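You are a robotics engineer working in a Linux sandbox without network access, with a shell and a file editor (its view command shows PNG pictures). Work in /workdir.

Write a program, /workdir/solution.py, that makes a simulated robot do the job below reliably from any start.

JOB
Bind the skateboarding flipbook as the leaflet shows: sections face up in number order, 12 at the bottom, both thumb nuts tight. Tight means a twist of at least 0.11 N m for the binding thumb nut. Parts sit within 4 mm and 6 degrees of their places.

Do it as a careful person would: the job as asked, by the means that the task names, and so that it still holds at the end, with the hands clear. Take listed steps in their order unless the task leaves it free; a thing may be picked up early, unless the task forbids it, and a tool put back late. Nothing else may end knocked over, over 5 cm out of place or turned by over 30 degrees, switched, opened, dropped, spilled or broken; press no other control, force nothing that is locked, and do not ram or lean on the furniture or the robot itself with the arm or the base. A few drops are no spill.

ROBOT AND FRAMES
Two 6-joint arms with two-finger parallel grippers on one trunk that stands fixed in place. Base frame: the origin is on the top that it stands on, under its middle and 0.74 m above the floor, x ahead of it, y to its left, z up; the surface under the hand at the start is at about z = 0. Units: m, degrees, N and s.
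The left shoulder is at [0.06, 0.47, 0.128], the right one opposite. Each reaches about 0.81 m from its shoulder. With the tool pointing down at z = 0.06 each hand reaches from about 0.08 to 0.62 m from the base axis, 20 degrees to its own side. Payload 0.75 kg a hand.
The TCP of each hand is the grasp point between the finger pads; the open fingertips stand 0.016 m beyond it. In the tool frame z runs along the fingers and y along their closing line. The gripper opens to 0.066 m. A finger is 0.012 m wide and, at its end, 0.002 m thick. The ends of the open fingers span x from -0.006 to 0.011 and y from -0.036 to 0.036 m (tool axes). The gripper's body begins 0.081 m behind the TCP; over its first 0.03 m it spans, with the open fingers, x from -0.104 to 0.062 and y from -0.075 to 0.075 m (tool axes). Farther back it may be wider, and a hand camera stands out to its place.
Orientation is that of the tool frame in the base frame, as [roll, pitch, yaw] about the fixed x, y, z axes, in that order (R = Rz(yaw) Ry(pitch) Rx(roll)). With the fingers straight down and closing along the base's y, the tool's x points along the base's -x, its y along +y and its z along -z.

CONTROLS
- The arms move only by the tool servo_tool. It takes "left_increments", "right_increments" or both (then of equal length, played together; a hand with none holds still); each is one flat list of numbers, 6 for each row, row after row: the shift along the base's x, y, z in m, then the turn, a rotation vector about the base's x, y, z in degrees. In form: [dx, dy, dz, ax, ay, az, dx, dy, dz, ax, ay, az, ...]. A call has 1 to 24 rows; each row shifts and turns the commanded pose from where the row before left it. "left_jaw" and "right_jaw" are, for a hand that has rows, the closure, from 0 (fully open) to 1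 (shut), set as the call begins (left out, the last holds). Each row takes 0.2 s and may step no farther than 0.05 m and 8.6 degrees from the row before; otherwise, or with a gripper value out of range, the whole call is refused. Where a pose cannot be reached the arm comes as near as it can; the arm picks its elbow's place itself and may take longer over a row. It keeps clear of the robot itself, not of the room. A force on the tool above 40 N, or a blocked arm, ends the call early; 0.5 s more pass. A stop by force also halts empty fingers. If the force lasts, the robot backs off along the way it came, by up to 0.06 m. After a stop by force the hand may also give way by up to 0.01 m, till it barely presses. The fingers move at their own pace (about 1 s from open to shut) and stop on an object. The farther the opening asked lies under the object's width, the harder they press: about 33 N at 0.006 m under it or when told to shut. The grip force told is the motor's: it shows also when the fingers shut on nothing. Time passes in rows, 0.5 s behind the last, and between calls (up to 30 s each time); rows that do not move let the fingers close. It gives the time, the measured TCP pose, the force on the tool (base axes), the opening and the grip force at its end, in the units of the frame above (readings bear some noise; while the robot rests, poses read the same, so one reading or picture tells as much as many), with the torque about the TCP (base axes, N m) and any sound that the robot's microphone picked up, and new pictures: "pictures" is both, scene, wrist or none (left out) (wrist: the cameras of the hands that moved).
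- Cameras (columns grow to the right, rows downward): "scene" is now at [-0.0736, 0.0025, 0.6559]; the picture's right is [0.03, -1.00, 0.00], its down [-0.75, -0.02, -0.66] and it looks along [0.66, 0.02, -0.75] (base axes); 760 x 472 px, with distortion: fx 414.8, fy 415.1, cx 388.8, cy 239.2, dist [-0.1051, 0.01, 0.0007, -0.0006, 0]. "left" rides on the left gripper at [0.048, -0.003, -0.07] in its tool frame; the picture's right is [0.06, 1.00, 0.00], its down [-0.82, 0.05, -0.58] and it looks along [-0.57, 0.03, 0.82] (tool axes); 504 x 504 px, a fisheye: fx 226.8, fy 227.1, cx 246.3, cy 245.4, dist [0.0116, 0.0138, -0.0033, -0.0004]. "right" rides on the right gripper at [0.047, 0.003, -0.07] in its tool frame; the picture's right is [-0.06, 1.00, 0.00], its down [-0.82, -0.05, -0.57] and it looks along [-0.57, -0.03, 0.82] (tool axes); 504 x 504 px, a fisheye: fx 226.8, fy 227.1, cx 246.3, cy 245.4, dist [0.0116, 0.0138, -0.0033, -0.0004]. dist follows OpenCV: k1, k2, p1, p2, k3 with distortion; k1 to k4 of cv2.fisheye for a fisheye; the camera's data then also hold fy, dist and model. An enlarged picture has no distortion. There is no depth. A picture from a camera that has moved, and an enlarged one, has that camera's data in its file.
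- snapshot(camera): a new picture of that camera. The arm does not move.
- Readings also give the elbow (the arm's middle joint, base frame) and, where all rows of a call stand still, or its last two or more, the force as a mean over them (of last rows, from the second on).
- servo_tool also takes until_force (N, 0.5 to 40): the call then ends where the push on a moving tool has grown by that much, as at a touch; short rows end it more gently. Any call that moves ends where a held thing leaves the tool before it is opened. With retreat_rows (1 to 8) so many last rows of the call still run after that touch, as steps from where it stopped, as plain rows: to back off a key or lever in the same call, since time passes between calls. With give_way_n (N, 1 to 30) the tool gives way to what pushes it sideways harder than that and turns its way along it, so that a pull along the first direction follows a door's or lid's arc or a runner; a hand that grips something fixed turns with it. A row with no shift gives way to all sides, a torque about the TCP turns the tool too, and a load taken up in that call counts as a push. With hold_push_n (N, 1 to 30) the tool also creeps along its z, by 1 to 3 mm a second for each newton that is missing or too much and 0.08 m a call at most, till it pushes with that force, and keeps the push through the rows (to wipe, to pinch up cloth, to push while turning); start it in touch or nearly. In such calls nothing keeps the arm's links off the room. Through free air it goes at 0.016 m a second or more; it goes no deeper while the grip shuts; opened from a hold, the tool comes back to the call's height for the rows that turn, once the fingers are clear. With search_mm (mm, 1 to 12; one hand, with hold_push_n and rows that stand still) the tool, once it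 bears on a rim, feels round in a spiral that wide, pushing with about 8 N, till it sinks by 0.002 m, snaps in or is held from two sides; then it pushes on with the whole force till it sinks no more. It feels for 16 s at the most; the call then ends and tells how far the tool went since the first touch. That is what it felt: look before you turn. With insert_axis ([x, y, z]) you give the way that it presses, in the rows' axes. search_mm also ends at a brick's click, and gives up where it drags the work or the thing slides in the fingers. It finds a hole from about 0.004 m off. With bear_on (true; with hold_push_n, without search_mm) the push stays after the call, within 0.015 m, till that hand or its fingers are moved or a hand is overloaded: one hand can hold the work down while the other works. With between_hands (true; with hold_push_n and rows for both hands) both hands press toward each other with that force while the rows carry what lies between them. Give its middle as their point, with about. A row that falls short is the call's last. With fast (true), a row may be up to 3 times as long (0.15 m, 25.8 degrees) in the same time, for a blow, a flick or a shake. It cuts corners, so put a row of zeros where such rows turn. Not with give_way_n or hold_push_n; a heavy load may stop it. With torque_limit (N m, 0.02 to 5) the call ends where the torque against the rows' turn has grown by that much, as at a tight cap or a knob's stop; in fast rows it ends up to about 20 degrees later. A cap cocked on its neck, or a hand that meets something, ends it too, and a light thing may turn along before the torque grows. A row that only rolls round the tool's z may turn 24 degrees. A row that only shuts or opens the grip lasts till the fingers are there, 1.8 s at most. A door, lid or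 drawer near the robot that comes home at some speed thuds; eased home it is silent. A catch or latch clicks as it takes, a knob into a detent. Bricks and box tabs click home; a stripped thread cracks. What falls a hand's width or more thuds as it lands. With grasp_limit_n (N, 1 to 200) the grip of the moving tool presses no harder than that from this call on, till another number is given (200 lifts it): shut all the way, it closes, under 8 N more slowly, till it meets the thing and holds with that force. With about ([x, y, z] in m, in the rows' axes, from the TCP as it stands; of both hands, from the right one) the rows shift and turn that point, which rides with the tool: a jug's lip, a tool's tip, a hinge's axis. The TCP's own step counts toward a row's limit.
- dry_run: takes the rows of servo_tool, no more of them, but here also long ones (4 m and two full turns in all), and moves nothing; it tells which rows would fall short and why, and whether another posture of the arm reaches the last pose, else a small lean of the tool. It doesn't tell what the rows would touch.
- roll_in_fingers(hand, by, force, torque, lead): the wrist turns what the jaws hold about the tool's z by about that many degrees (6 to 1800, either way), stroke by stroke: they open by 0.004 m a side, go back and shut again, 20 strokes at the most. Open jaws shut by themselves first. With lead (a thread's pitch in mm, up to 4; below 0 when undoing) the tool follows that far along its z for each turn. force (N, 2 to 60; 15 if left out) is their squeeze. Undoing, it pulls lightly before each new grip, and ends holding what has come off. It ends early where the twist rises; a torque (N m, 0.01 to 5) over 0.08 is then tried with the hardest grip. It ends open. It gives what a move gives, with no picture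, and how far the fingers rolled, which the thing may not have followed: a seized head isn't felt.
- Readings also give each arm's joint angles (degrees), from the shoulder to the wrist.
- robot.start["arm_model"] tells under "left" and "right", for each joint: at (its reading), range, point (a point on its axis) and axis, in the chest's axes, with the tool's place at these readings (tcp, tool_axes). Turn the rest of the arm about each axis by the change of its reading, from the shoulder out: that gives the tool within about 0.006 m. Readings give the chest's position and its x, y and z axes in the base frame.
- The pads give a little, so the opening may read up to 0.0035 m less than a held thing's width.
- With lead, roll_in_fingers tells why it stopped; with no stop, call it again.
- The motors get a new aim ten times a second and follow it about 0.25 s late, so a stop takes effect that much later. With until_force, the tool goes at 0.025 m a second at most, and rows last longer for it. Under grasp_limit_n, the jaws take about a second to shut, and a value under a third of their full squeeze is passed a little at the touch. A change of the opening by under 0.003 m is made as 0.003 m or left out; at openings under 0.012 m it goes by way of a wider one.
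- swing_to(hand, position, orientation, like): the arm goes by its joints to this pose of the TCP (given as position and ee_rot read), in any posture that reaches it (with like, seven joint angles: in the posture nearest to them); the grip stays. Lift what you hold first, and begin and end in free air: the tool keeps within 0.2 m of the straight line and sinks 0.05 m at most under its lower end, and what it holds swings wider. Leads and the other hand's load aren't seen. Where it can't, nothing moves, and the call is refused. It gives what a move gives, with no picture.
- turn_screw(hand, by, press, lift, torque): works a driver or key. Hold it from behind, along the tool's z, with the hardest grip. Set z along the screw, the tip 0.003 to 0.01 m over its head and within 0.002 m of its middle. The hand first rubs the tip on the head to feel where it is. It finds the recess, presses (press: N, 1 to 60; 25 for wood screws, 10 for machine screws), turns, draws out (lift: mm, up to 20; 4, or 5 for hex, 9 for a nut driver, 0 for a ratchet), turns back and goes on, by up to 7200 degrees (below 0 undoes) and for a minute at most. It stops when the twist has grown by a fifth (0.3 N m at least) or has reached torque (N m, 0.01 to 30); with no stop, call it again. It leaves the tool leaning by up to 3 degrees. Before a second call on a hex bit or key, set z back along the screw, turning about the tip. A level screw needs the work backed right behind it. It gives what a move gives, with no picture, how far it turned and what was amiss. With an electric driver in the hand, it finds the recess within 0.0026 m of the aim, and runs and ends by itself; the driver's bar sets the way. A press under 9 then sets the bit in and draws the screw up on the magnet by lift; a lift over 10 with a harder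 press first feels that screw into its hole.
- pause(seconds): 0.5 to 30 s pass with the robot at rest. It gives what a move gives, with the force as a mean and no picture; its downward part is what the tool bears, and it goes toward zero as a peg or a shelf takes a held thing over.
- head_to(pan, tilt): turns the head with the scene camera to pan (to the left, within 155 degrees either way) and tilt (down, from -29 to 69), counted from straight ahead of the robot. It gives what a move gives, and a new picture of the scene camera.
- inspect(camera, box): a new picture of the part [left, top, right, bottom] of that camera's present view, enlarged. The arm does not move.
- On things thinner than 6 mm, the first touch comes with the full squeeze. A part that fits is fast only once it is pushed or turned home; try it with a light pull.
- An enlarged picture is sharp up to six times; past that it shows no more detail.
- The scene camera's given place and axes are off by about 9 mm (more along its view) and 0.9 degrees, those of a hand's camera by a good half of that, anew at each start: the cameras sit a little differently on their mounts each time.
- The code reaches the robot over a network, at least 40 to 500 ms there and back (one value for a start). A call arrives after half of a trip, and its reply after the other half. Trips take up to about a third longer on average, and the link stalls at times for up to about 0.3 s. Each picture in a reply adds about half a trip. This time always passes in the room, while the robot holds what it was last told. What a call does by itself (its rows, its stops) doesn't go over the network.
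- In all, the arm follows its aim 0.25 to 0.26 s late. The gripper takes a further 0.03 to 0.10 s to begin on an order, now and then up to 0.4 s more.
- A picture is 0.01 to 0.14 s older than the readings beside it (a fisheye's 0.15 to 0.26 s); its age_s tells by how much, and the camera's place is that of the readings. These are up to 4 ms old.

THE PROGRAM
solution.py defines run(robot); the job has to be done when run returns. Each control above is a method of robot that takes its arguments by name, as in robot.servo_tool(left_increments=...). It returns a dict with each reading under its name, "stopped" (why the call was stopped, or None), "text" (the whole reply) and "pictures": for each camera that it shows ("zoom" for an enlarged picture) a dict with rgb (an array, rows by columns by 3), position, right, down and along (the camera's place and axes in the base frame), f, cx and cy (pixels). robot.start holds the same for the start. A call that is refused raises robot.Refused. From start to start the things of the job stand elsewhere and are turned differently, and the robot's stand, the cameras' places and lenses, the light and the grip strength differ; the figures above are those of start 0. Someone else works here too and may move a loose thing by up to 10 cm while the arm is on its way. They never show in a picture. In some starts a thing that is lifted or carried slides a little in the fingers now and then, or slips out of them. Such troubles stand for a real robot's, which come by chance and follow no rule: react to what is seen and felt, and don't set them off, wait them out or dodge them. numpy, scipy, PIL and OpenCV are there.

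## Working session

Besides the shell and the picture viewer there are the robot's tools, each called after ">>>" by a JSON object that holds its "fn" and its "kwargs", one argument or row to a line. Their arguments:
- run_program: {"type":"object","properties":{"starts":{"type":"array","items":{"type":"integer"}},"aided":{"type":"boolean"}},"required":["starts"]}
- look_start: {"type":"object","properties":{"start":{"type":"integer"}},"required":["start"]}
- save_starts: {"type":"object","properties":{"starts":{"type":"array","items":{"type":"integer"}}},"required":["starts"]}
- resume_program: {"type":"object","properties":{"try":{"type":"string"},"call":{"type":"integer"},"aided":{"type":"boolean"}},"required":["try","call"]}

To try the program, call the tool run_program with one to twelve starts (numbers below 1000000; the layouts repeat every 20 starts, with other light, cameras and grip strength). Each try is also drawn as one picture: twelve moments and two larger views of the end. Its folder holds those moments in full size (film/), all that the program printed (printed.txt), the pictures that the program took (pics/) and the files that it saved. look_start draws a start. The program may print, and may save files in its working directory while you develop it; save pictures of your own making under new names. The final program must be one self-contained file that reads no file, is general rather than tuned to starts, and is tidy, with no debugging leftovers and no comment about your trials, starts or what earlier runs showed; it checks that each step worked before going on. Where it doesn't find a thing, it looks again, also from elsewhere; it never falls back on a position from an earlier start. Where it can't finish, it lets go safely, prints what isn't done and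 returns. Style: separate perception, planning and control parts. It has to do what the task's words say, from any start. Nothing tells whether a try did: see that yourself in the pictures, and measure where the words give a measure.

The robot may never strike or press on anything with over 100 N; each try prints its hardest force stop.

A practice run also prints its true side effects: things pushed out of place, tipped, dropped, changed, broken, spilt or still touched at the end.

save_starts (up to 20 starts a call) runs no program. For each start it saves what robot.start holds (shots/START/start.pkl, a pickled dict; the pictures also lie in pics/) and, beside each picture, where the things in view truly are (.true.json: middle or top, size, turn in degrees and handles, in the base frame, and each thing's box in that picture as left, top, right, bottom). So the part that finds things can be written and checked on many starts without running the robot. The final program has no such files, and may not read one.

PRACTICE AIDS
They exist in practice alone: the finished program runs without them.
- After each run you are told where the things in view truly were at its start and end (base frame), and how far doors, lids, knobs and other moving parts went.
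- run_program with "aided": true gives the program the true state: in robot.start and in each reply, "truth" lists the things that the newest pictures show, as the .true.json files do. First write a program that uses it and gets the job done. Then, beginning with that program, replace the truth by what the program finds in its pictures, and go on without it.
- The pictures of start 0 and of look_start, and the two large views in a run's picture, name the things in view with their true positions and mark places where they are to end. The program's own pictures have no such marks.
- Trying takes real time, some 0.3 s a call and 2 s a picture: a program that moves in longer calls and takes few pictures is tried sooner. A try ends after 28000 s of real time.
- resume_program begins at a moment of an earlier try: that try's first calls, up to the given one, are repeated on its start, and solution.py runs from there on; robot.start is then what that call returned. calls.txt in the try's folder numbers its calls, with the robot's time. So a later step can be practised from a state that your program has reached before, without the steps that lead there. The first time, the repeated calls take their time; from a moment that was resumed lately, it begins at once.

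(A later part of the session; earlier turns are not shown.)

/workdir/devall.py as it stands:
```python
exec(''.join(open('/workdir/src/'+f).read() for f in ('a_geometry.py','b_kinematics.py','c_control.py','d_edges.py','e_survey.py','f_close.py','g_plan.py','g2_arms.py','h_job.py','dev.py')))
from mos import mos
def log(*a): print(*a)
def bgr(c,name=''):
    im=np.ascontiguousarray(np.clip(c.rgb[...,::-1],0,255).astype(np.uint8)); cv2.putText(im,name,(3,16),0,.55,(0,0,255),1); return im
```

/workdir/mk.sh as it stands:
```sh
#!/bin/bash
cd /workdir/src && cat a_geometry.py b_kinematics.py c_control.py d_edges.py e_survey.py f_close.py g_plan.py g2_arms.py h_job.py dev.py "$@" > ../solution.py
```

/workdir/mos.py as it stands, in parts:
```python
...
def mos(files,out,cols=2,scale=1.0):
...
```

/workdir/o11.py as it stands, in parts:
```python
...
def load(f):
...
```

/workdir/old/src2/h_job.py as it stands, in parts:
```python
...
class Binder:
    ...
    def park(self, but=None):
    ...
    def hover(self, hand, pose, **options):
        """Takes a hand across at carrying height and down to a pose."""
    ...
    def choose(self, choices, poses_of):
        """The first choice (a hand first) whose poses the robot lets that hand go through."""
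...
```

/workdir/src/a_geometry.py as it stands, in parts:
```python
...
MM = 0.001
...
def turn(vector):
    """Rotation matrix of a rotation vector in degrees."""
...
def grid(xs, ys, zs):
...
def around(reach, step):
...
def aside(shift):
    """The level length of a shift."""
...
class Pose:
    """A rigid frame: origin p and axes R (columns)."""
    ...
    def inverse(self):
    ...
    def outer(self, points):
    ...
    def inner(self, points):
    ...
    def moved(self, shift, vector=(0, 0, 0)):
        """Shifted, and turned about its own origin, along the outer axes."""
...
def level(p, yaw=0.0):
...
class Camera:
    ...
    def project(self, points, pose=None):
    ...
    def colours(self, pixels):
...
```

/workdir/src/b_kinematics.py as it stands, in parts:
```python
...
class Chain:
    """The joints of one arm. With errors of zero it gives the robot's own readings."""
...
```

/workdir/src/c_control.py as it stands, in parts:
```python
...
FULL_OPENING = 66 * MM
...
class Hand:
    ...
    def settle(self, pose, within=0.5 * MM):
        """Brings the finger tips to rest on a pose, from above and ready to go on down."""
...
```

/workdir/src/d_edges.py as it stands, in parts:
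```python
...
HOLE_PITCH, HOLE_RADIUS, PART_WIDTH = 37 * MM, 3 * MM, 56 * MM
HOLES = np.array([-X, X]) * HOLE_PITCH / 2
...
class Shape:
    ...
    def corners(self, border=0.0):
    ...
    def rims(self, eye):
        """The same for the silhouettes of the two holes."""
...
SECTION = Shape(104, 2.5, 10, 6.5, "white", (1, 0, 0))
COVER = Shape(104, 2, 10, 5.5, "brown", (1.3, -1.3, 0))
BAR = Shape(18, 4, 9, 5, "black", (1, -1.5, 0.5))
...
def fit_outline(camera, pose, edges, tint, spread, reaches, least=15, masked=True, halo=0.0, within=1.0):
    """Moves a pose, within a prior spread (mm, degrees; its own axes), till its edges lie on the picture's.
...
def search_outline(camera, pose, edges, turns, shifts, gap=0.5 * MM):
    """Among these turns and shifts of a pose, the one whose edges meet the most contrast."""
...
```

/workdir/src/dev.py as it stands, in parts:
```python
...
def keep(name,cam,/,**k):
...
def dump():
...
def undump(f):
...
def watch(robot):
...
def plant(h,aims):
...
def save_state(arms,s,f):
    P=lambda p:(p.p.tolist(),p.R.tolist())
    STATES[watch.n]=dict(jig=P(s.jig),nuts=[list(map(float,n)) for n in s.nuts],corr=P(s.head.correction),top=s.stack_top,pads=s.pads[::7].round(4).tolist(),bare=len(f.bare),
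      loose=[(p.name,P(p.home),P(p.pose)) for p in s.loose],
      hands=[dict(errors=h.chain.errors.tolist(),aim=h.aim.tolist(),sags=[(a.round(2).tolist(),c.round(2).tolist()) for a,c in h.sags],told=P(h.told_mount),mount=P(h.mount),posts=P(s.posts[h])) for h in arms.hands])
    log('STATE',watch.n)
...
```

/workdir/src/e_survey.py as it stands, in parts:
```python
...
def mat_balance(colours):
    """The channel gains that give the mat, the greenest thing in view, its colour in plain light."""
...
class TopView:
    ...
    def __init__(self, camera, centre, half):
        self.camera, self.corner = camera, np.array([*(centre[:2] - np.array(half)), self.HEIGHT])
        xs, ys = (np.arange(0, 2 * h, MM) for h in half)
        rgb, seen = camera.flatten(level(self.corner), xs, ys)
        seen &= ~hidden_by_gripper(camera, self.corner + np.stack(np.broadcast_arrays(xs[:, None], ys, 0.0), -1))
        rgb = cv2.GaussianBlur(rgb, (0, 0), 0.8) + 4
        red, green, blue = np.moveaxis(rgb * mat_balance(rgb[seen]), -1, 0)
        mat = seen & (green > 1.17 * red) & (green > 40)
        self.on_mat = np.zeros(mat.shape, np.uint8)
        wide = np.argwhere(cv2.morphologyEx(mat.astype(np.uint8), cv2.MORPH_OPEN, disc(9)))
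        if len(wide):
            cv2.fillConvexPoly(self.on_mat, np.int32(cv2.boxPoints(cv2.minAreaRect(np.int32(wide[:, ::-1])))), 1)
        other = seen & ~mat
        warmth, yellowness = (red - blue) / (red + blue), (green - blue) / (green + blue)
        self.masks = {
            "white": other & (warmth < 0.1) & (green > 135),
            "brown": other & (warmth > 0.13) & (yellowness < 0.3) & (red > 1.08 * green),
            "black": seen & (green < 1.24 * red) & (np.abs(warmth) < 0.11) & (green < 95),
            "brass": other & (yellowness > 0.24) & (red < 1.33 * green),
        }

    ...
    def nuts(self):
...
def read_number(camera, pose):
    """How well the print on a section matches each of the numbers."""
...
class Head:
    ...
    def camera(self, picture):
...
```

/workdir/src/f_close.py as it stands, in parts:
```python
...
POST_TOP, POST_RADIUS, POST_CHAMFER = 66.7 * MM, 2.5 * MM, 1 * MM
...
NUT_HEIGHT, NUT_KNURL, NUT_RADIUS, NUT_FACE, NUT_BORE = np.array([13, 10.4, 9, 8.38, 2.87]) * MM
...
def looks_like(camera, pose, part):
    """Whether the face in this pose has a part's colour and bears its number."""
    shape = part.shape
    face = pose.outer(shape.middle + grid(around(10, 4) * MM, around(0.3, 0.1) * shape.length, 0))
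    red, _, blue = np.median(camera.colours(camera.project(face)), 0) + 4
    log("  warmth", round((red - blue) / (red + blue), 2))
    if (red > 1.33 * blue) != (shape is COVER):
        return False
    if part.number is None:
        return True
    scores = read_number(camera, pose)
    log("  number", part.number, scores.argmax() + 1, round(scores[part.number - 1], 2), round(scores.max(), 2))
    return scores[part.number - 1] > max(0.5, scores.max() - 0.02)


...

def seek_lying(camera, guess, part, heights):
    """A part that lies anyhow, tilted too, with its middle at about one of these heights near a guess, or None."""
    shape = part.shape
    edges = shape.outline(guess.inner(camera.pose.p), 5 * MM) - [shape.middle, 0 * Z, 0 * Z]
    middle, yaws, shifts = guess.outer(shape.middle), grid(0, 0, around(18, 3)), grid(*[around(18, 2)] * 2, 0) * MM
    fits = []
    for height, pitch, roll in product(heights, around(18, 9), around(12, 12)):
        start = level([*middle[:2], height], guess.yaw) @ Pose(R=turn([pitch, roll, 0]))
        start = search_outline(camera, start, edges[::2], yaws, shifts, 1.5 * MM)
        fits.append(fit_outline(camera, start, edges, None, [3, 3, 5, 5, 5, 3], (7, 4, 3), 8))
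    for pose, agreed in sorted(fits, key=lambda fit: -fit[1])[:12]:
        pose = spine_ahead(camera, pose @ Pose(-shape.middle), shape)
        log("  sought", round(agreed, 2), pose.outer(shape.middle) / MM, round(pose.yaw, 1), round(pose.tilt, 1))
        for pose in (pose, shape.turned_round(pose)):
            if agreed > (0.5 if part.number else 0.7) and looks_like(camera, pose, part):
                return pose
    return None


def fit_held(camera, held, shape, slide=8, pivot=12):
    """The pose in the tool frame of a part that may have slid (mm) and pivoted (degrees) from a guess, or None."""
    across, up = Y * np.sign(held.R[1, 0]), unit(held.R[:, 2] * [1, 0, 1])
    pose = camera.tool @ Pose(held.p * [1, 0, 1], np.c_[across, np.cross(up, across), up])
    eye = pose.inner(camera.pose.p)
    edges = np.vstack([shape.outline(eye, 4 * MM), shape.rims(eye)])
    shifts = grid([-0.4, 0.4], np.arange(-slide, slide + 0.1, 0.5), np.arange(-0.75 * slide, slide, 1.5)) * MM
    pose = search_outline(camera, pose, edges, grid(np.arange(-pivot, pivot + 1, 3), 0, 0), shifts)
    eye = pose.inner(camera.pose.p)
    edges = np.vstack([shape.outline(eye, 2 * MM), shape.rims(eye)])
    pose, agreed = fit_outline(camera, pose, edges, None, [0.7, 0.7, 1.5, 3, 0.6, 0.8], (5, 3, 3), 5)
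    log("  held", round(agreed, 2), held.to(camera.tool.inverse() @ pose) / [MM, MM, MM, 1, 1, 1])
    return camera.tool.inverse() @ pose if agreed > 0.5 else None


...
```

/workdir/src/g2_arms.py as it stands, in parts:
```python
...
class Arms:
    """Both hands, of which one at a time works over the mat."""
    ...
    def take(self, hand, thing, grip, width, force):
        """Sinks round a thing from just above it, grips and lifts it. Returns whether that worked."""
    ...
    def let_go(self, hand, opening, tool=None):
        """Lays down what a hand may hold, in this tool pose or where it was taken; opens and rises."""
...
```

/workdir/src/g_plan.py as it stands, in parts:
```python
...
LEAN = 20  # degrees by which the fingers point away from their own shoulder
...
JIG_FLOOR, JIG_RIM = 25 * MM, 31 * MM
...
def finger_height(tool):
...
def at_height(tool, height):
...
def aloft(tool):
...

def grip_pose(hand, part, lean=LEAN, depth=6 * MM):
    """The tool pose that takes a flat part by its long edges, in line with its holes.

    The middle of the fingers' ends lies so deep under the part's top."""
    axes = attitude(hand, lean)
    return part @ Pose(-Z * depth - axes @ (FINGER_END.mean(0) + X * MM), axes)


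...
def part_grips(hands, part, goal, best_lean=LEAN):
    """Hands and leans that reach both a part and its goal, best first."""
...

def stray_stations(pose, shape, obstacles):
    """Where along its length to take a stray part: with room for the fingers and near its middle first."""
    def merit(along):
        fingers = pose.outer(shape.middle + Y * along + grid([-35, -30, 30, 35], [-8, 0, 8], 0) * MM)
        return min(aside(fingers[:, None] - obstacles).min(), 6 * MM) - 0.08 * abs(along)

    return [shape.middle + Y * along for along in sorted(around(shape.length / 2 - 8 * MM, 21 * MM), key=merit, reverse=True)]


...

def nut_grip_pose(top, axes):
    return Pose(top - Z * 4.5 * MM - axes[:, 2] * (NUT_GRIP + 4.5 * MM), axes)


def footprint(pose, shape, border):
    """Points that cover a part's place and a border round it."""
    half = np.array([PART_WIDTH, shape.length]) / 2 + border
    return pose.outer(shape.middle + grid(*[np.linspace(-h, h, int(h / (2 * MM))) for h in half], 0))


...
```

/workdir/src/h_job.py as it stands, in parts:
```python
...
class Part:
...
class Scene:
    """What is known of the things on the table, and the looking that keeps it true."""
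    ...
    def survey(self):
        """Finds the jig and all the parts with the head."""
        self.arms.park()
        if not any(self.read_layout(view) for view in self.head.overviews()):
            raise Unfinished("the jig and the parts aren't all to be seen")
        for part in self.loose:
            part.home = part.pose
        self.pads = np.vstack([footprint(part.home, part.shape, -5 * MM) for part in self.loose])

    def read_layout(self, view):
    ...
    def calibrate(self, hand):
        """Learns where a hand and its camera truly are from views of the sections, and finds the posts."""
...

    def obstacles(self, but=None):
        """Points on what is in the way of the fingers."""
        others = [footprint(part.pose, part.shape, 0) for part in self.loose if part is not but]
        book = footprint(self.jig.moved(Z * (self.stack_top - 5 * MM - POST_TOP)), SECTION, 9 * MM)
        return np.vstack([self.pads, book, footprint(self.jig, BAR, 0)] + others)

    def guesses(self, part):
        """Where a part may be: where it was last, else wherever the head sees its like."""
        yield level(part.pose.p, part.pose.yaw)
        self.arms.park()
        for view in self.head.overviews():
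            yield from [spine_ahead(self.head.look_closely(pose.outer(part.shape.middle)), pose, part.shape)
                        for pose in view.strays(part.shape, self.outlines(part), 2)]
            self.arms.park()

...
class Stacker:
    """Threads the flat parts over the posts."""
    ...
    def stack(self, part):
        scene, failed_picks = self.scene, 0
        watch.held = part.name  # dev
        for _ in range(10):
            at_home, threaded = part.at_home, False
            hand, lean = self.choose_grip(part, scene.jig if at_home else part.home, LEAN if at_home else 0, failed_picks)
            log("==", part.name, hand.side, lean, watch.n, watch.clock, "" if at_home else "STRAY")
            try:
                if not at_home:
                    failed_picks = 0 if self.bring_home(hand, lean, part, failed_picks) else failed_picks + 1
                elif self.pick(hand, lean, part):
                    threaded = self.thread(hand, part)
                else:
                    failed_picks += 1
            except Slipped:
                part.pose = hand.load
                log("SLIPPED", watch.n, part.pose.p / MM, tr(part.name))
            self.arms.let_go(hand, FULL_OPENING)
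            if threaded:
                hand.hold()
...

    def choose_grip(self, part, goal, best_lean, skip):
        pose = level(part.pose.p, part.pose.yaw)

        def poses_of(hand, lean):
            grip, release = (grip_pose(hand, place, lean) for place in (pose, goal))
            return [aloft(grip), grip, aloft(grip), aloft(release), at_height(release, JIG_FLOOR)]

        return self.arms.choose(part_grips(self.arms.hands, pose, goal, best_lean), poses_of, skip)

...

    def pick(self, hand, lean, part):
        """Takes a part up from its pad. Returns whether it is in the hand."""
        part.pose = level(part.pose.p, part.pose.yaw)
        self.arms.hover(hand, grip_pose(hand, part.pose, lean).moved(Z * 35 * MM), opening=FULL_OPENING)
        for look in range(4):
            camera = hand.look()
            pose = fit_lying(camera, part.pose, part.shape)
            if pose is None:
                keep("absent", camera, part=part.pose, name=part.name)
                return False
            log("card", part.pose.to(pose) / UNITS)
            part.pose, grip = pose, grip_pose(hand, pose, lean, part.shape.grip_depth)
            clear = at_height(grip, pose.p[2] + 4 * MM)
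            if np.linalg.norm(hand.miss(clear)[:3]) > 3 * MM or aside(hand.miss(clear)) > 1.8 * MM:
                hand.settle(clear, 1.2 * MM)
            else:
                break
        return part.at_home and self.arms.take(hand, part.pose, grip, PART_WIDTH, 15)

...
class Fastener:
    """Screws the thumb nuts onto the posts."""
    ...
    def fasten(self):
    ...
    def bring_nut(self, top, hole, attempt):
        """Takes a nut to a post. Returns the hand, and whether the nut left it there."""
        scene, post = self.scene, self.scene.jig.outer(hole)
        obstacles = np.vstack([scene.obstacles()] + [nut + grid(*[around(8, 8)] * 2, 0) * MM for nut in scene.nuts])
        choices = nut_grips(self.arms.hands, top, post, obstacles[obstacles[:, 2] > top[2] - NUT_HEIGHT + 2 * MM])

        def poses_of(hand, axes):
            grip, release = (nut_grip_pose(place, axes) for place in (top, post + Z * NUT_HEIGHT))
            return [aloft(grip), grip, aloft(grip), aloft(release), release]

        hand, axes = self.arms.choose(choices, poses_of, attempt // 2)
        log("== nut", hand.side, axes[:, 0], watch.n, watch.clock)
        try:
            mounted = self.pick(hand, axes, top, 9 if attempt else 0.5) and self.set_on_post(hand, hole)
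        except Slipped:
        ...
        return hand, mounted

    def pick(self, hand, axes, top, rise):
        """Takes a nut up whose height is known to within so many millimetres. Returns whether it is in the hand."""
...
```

View /workdir/pics/a.png

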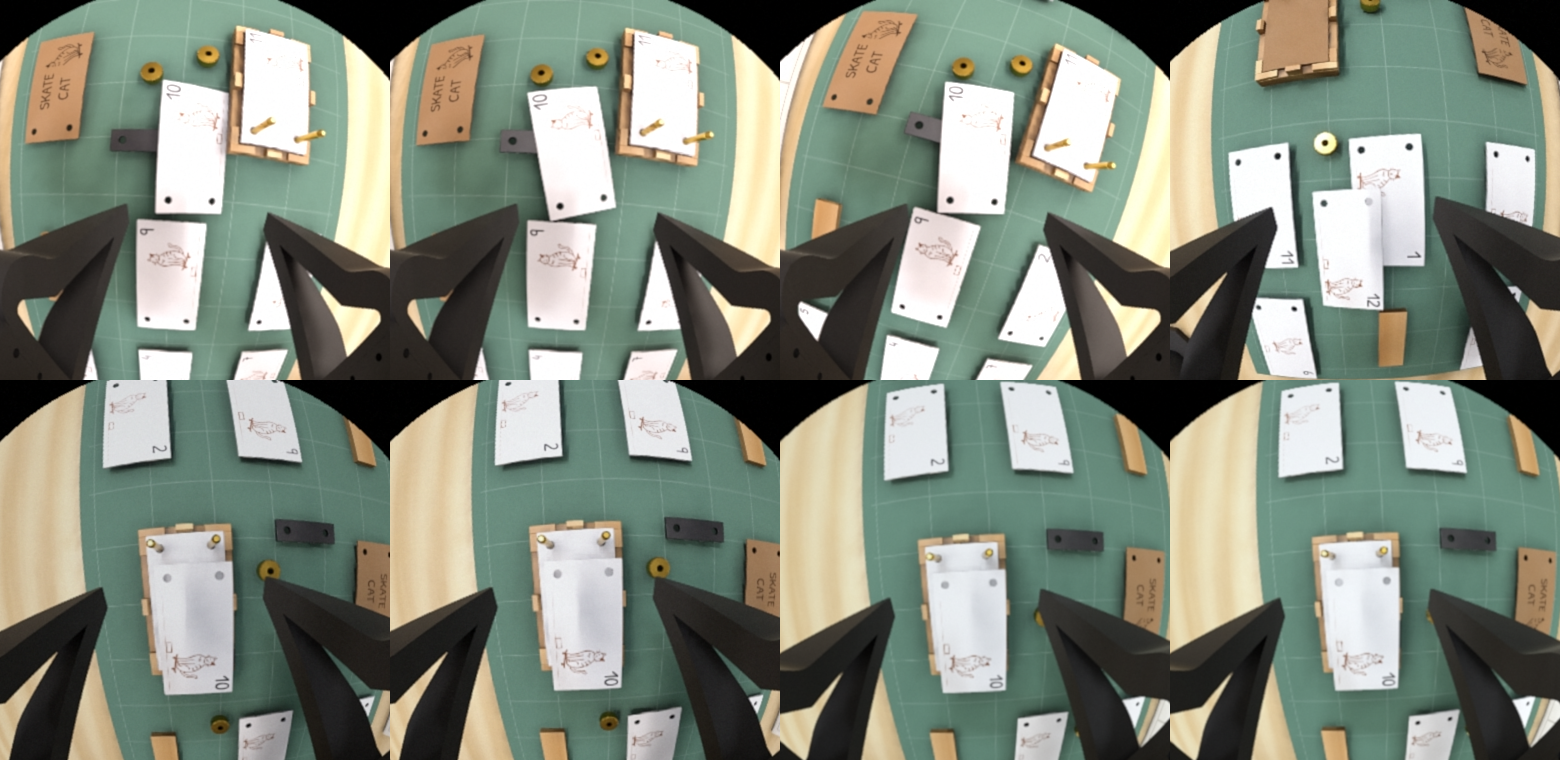

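```bash
cd /workdir && python - <<'E'
p='src/f_close.py'; s=open(p).read()
a=s.index('def seek_lying'); b=s.index('def fit_held')
s=s[:a]+'''def seek_lying(camera, guess, part, heights):
    """A part that lies anyhow, tilted too, with its middle at about one of these heights near a guess, or None."""
    shape, eye = part.shape, guess.inner(camera.pose.p)
    centring = np.array([shape.middle, 0 * Z, 0 * Z])
    outline = shape.outline(eye, 5 * MM) - centring
    edges = np.vstack([outline, shape.rims(eye) - centring])
    middle, yaws, shifts = guess.outer(shape.middle), grid(0, 0, around(18, 3)), grid(*[around(18, 2)] * 2, 0) * MM
    rough, fits = [], []
    for height, pitch, roll in product(heights, around(18, 9), around(12, 12)):
        start = level([*middle[:2], height], guess.yaw) @ Pose(R=turn([pitch, roll, 0]))
        start = search_outline(camera, start, outline[::2], yaws, shifts, 1.5 * MM)
        rough.append(fit_outline(camera, start, outline, None, [3, 3, 5, 5, 5, 3], (7, 4, 3), 8))
    for (pose, _), yaw in product(sorted(rough, key=lambda fit: -fit[1])[:30], (0, 180)):
        fits.append(fit_outline(camera, pose @ level(0 * Z, yaw), edges, None, [3, 3, 3, 3, 3, 3], (4, 3, 3), 8))
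    for pose, agreed in sorted(fits, key=lambda fit: -fit[1])[:20]:
        pose = pose @ Pose(-shape.middle)
        log("  sought", round(agreed, 2), pose.outer(shape.middle) / MM, round(pose.yaw, 1), round(pose.tilt, 1))
        if agreed > (0.5 if part.number else 0.7) and looks_like(camera, pose, part):
            return pose
    return None


'''+s[b:]
s=s.replace('''    red, _, blue = np.median(camera.colours(camera.project(face)), 0) + 4
''','''    red, _, blue = (np.median(camera.colours(camera.project(face)), 0) + 4) * mat_balance(camera.rgb + 4)
''')
open(p,'w').write(s)
p='src/e_survey.py'; s=open(p).read()
s=s.replace("mat = seen & (green > 1.17 * red) & (green > 40)","mat = seen & (green > 1.17 * red) & (green > 40) & (rgb[..., 0] < 215)")
open(p,'w').write(s)
E
cat > o13.py <<'E'
exec(open('devall.py').read())
import glob,time,sys
L=[]
def log(*a): L.append(a)
for r in sorted(glob.glob(sys.argv[1]))[int(sys.argv[2])::2]:
    K=[k for k in undump(r+'/keep.pkl') if k[0]=='seek'] if '60' not in r else []
    for n,c,k in K[:7]:
        nm=k['name']; sh=COVER if 'cover' in nm else BAR if 'bar' in nm else SECTION
        part=Part(nm,sh,int(nm.split()[-1]) if sh is SECTION else None)
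        L.clear(); t=time.process_time()
        p=seek_lying(c,k['guess'],part,k['heights']); T=k['truth']
        ag=[a[1] for a in L if 'sought' in a[0]]; w=[a[1] for a in L if 'warmth' in a[0]]
        print(r[-2:],nm[-2:],len(ag),ag[-1],w[-1],'dz %.1f'%(p.outer(sh.middle)[2]/MM-T[0][2]*1e3-1.25) if p else None,'tilt %.0f/%d'%(p.tilt,T[2]) if p else T,'yaw %.0f'%(p.yaw-90-T[1]) if p else '',round(time.process_time()-t))
E
(timeout 570 python o13.py 'runs/027_*' 0 > /tmp/a0 & timeout 570 python o13.py 'runs/027_*' 1 > /tmp/a1; wait); cat /tmp/a0 /tmp/a1
```

```text
62 12 1 0.99 -0.02 dz 0.5 tilt 0/0 yaw -1 3
62 11 1 0.83 -0.01 dz -0.7 tilt 23/23 yaw -1 9
62 11 1 1.0 -0.02 dz 0.6 tilt 0/0 yaw -1 3
62 10 1 0.77 -0.02 dz -0.1 tilt 2/0 yaw -1 8
62 10 1 0.97 -0.01 dz 0.9 tilt 1/0 yaw -1 3
62 10 1 1.0 -0.02 dz 0.3 tilt 1/0 yaw -1 3
62 10 1 1.0 -0.02 dz 0.8 tilt 1/0 yaw -1 3
64 12 1 1.0 -0.01 dz 0.0 tilt 0/0 yaw 0 3
64 10 1 0.95 -0.02 dz 1.9 tilt 1/0 yaw 0 3
64 10 1 0.88 -0.02 dz 2.0 tilt 1/0 yaw -0 3
66 12 1 0.97 -0.02 dz -1.0 tilt 12/12 yaw -0 3
66 12 1 0.96 -0.02 dz -0.7 tilt 13/12 yaw 0 3
66 12 1 1.0 -0.02 dz 0.2 tilt 0/0 yaw -0 3
66 10 1 0.79 -0.03 dz 1.6 tilt 2/0 yaw 0 9
66 10 1 0.81 -0.03 dz 1.6 tilt 2/0 yaw 0 9
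66 10 1 0.89 -0.03 dz 1.5 tilt 1/0 yaw -1 9
66 10 1 1.0 -0.02 dz 0.3 tilt 0/0 yaw 0 3
68 12 1 1.0 -0.02 dz 0.4 tilt 0/0 yaw -0 3
68 11 1 1.0 -0.04 dz 0.3 tilt 7/7 yaw 0 3
68 11 1 1.0 -0.03 dz 0.6 tilt 0/0 yaw -0 3
68 10 1 0.83 -0.01 dz 0.9 tilt 2/0 yaw -0 9
68 10 1 1.0 -0.02 dz 0.6 tilt 1/0 yaw 1 3
68 10 1 0.98 -0.02 dz 0.5 tilt 0/0 yaw 0 3
68 10 1 0.98 -0.01 dz 0.6 tilt 0/0 yaw 0 3
70 12 1 0.9 -0.01 dz 0.2 tilt 25/25 yaw -0 9
70 12 1 0.98 -0.02 dz 0.5 tilt 0/0 yaw 0 3
70 10 1 0.81 -0.02 dz 0.9 tilt 2/0 yaw 0 8
70 10 1 0.79 -0.03 dz 1.3 tilt 2/0 yaw 0 9
70 10 1 1.0 -0.01 dz 0.7 tilt 0/0 yaw -0 3
61 12 1 0.85 0.03 dz 1.1 tilt 11/11 yaw 1 3
61 12 1 0.89 -0.0 dz 1.9 tilt 0/0 yaw -0 3
61 11 1 0.9 0.02 dz 1.6 tilt 0/0 yaw 0 3
61 11 1 0.85 0.02 dz 2.7 tilt 1/0 yaw 0 3
61 10 1 0.78 0.01 dz -0.5 tilt 21/22 yaw 0 9
61 10 1 1.0 0.02 dz 0.8 tilt 0/0 yaw -0 3
63 12 1 1.0 -0.02 dz 0.6 tilt 3/3 yaw -1 8
63 12 1 0.99 -0.02 dz -0.0 tilt 0/0 yaw -1 3
63 11 1 1.0 -0.02 dz -0.9 tilt 1/0 yaw -1 3
63 10 1 0.89 -0.04 dz 0.7 tilt 18/18 yaw -1 8
63 10 1 0.94 -0.04 dz 0.4 tilt 18/18 yaw -1 8
63 10 1 0.96 -0.04 dz -0.6 tilt 11/12 yaw -1 8
63 10 1 0.97 -0.04 dz 0.4 tilt 11/12 yaw -1 8
65 12 1 1.0 -0.03 dz 0.1 tilt 0/0 yaw -0 3
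65 11 1 0.89 -0.03 dz 0.8 tilt 2/2 yaw -0 9
65 11 1 1.0 -0.04 dz 0.2 tilt 1/0 yaw -1 3
65 10 1 0.75 -0.03 dz 1.1 tilt 17/19 yaw -1 9
67 11 1 1.0 -0.01 dz -0.5 tilt 7/7 yaw 1 3
67 11 1 1.0 -0.01 dz 0.2 tilt 0/0 yaw 1 3
67 10 20 0.72 -0.0 None ([0.21, 0.002, 0.049], -90.0, 19)  9
69 12 1 0.98 -0.03 dz 1.6 tilt 5/5 yaw -1 8
69 12 1 0.98 -0.04 dz -0.4 tilt 1/0 yaw -1 3
69 10 1 0.92 -0.03 dz 1.9 tilt 1/0 yaw -1 9
71 11 1 1.0 -0.05 dz -0.4 tilt 7/7 yaw -0 3
71 11 1 1.0 -0.05 dz 0.2 tilt 1/0 yaw -0 3
71 10 1 1.0 -0.04 dz 0.2 tilt 0/0 yaw -0 3
```

```bash
cd /workdir && grep -A12 "SEEK section 10" runs/027_start67/log.txt | cut -c1-120; cat > o14.py <<'E'
exec(open('devall.py').read())
n,c,k=[k for k in undump('runs/027_start67/keep.pkl') if k[0]=='seek'][-1]
L=[]
def log(*a): L.append(' '.join(map(str,a)))
seek_lying(c,k['guess'],Part('s',SECTION,10),k['heights']); print('\n'.join(L[:12]))
mos([bgr(c)],'pics/a.png',1,1.5)
E
python o14.py
```

```text
SEEK section 10 [212.53   2.04  84.93] 1 ([0.21, 0.002, 0.049], -90.0, 19)
  sought 0.87 [210.52   1.94  50.9 ] 1.2 15.9
  warmth -0.03
  number 10 8 0.27 0.48
  warmth -0.03
  number 10 6 0.35 0.78
  sought 0.86 [210.62   1.89  51.41] 0.9 16.4
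  warmth -0.02
  number 10 8 0.27 0.48
  warmth -0.02
  number 10 6 0.35 0.77
  sought 0.86 [210.46   1.87  51.35] 0.6 16.3
  warmth -0.03
  sought 0.82 [210.4    1.69  51.68] 0.6 16.9
  warmth -0.0
  number 10 6 0.25 0.48
  sought 0.82 [210.4    1.69  51.69] 0.6 16.9
  warmth -0.0
  number 10 6 0.25 0.48
  sought 0.79 [210.38   1.69  51.73] 0.6 16.9
  warmth -0.0
  number 10 6 0.25 0.48
  sought 0.79 [210.38   1.69  51.73] 0.6 16.9
  warmth -0.0
  number 10 6 0.25 0.48
```

View /workdir/pics/a.png

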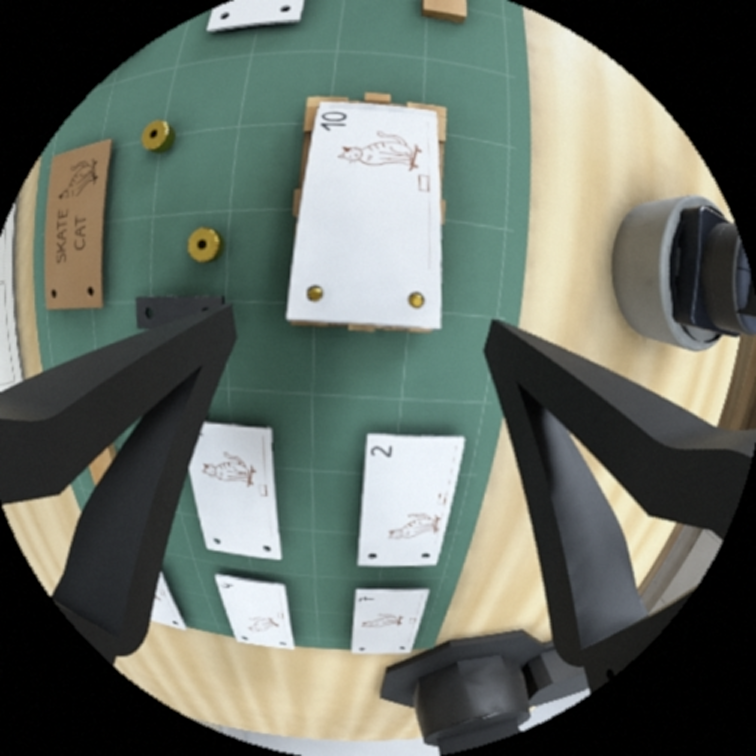

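```bash
cd /workdir && python - <<'E'
p='src/f_close.py'; s=open(p).read()
s=s.replace("    scores = read_number(camera, pose)\n    log","    scores = np.max([read_number(camera, pose @ Pose(Y * along)) for along in around(3, 3) * MM], 0)\n    log")
open(p,'w').write(s)

p='src/g_plan.py'; s=open(p).read()
a=s.index('def stray_stations'); b=s.index('def nut_grip_pose')
s=s[:a]+'''def stray_grips(hands, part, obstacles):
    """Hands with the tool poses that take a stray part, which may be tilted, and lay it on its pad; best first.

    Where something lies close under the part, the fingers take it by the top of its edges."""
    shape, choices = part.shape, []
    for along in np.linspace(-1, 1, 9) * (shape.length / 2 - 5 * MM):
        station = Pose(shape.middle + Y * along)
        spot = part.pose @ station
        underside = spot.outer(grid([-PART_WIDTH / 2, PART_WIDTH / 2], 0, -shape.thickness))[:, 2].min()
        higher = obstacles[obstacles[:, 2] > underside - 3 * MM]
        fingers = spot.outer(grid([-34, -28, 28, 34], [-5, 0, 5], 0) * MM)
        room = (aside(fingers[:, None] - higher) - 0.5 * (higher[:, 2] - underside).clip(0)).min()
        lying = level([*spot.p[:2], underside + shape.thickness], spot.yaw)
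        for hand, lean in part_grips(hands, lying, part.home @ station, 0)[:2]:
            grip = at_height(grip_pose(hand, lying, lean), underside - np.clip(room - 2 * MM, 0, 2 * MM))
            release = part.home.moved(Z * MM) @ station @ lying.inverse() @ grip
            merit = min(room, 6 * MM) - 0.04 * abs(along) - 0.03 * MM * abs(lean)
            choices.append((merit, hand, grip, release))
    return [choice[1:] for choice in sorted(choices, key=lambda choice: -choice[0])]


'''+s[b:]
s=s.replace("np.linspace(-h, h, int(h / (2 * MM)))","np.linspace(-h, h, int(h / MM))")
open(p,'w').write(s)

p='src/h_job.py'; s=open(p).read()
s=s.replace('''        self.pads = np.vstack([footprint(part.home, part.shape, -5 * MM) for part in self.loose])
''','''        self.pads = np.vstack([footprint(part.home.moved(-Z * part.shape.thickness), part.shape, -5 * MM) for part in self.loose])
''')
a=s.index('    def obstacles'); b=s.index('    def guesses')
s=s[:a]+'''    def obstacles(self, but=None):
        """Points on top of what is in the way of the fingers."""
        points = [self.pads, self.jig.outer(HOLES)]
        points += [footprint(part.pose, part.shape, 0) for part in self.loose if part is not but]
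        points += [footprint(self.jig.moved(Z * (z - POST_TOP)), SECTION, border) for z, border in ((JIG_RIM, 10 * MM), (self.stack_top, 0))]
        return np.vstack(points + [nut + grid(*[around(7, 7)] * 2, 0) * MM for nut in self.nuts])

'''+s[b:]
s=s.replace('''        obstacles = np.vstack([scene.obstacles()] + [nut + grid(*[around(8, 8)] * 2, 0) * MM for nut in scene.nuts])
''','''        obstacles = scene.obstacles()
''')
s=s.replace('''            hand, lean = self.choose_grip(part, scene.jig if at_home else part.home, LEAN if at_home else 0, failed_picks)
            log("==", part.name, hand.side, lean, watch.n, watch.clock, "" if at_home else "STRAY")
            try:
                if not at_home:
                    failed_picks = 0 if self.bring_home(hand, lean, part, failed_picks) else failed_picks + 1
                elif self.pick(hand, lean, part):
''','''            hand, *grip = self.choose_grip(part, failed_picks) if at_home else self.choose_stray_grip(part, failed_picks)
            log("==", part.name, hand.side, grip[0] if at_home else ("STRAY", part.pose.inner(grip[0].p) / MM), watch.n, watch.clock)
            try:
                if not at_home:
                    failed_picks = 0 if self.bring_home(hand, *grip, part) else failed_picks + 1
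                elif self.pick(hand, *grip, part):
''')
a=s.index('    def choose_grip'); b=s.index('    def pick(self, hand, lean, part)')
s=s[:a]+'''    def choose_grip(self, part, skip):
        pose, jig = level(part.pose.p, part.pose.yaw), self.scene.jig

        def poses_of(hand, lean):
            return way_between(grip_pose(hand, pose, lean), at_height(grip_pose(hand, jig, lean), JIG_FLOOR))

        return self.arms.choose(part_grips(self.arms.hands, pose, jig), poses_of, skip)

    def choose_stray_grip(self, part, skip):
        choices = stray_grips(self.arms.hands, part, self.scene.obstacles(but=part))
        return self.arms.choose(choices, lambda _, grip, release: way_between(grip, release), skip)

    def bring_home(self, hand, grip, release, part):
        """Lays a stray part back on its pad, where the fingers can get round it. Returns whether it was taken."""
        clear = at_height(grip, part.pose.outer(part.shape.corners())[:, 2].max() + 6 * MM)
        self.arms.hover(hand, clear.moved(Z * 20 * MM), opening=FULL_OPENING)
        hand.settle(clear, MM)
        if not self.arms.take(hand, part.pose, grip, PART_WIDTH * aside(part.pose.R[:, 0]) - MM, 15):
            return False
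        self.arms.let_go(hand, FULL_OPENING, release)
        part.pose = part.home
        return True

'''+s[b:]
s=s.replace('''            grip, release = (nut_grip_pose(place, axes) for place in (top, post + Z * NUT_HEIGHT))
            return [aloft(grip), grip, aloft(grip), aloft(release), release]
''','''            return way_between(nut_grip_pose(top, axes), nut_grip_pose(post + Z * NUT_HEIGHT, axes))
''')
open(p,'w').write(s)
p='src/g_plan.py'; s=open(p).read()
s=s.replace('''def grip_pose(''','''def way_between(grip, release):
    return [aloft(grip), grip, aloft(grip), aloft(release), release]


def grip_pose(''',1)
open(p,'w').write(s)
p='src/dev.py'; s=open(p).read()
s=s.replace("pads=s.pads[::7]","pads=s.pads[::37]")
open(p,'w').write(s)
E
grep -h -o "opening': [0-9.]*" /dev/null; python - <<'E'
import pickle,glob,numpy as np
o=[]
for r in glob.glob('/workdir/runs/027_*/plant.pkl'):
    o+=[round(p['opening']*1e3,1) for p in pickle.load(open(r,'rb')) if 'opening' in p and .045<p['opening']<.06]
print(np.percentile(o,[0,1,10,50,90,99,100]))
E
cat > src/x2.py <<'E'
def run(robot):
    import traceback
    watch(robot)
    arms = Arms(robot); scene = Scene(robot, arms); stacker = Stacker(arms, scene); fastener = Fastener(arms, scene)
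    rng=np.random.default_rng(int(robot.start['left_position'][0]*1e4)+int(robot.start['right_position'][2]*1e4))
    f=None
    try:
        scene.survey()
        for hand in arms.hands: scene.calibrate(hand)
        hit={int(rng.integers(1,11)):int(rng.choice([3,4,4,5,5])),int(rng.integers(12,14)):int(rng.integers(1,6))}
        for i in range(14):
            part=scene.loose[0]; way=(scene.jig.p-part.pose.p)*[1,1,0]/MM; f=None
            if i in hit: f=[("lift",),("carry",),("carry",way*.3,[0,0,0]),("carry",way*rng.uniform(.5,.9),[0,0,0]),("beside",),("over",)][hit[i]]
            FAULTS[:]=[f] if f else []
            save_state(arms, scene, fastener)
            t=watch.n
            stacker.stack(part)
            if f or watch.n-t>55: print(part.name,f and f[0],hit.get(i),'ok',watch.n-t)
        for i in range(2):
            way=(scene.jig.p-scene.nuts[0])*[1,1,0]/MM
            k=int(rng.integers(0,3)); f=[("nut carry",),("nut carry",way*rng.uniform(.2,.8),[0,0,0]),("nut beside",)][k] if i==1 else None
            FAULTS[:]=[f] if f else []
            save_state(arms, scene, fastener); t=watch.n
            fastener.fasten(); print('nut',f and k,'ok',watch.n-t)
    except Exception as e:
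        print('FAIL',f,repr(e)); log(traceback.format_exc())
    dump()
    arms.park()
E
./mk.sh x2.py && python -c "import solution" && cat > o15.py <<'E'
exec(open('devall.py').read())
import time
hands=[type('H',(),dict(chain=Chain(s),side=s))() for s in ('left','right')]
s=Scene(None,None); s.jig=level([.31,-.008,POST_TOP]); s.stack_top=.04
for p in s.loose: p.home=p.pose=level([.495,.162,.0195])
s.pads=footprint(s.loose[0].home,SECTION,-.005)
p=s.loose[0]; p.pose=level([.313,-.03,.0425]); t=time.time()
for h,g,r in stray_grips(hands,p,s.obstacles(p))[:6]: print(h.side,p.pose.inner(g.p)/MM,finger_height(g),g.R[:,2],r.p,finger_height(r))
print(time.time()-t)
E
python o15.py; python o14.py
```

```text
[51.    54.629 55.6   55.7   55.8   55.9   55.9  ]
left [  0.   -80.24  12.59] 0.03799999999999999 [ 0.   -0.34 -0.94] [0.49 0.08 0.03] 0.01599999999999999
left [  0.   -77.97  12.36] 0.038 [ 0.   -0.5  -0.87] [0.49 0.08 0.03] 0.016
left [  0.   -35.77  14.3 ] 0.04 [ 0.   -0.17 -0.98] [0.49 0.13 0.03] 0.018000000000000002
left [  0.   -33.24  14.59] 0.039999999999999994 [ 0.   -0.34 -0.94] [0.49 0.13 0.04] 0.01799999999999999
left [  0.   -24.02  14.3 ] 0.04 [ 0.   -0.17 -0.98] [0.49 0.14 0.03] 0.018000000000000002
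left [  0.   -44.99  14.59] 0.039999999999999994 [ 0.   -0.34 -0.94] [0.49 0.12 0.04] 0.01799999999999999
0.05449557304382324
  sought 0.82 [210.4    1.69  51.68] 0.6 16.9
  warmth -0.0
  number 10 10 0.94 0.94
```

```bash
cd /workdir && sed -i 's/PART_WIDTH \* aside(part.pose.R\[:, 0\]) - MM, 15/PART_WIDTH * aside(part.pose.R[:, 0]), 15/' src/h_job.py && ./mk.sh x2.py && python -c "import solution"
```

```text
(no output)
```

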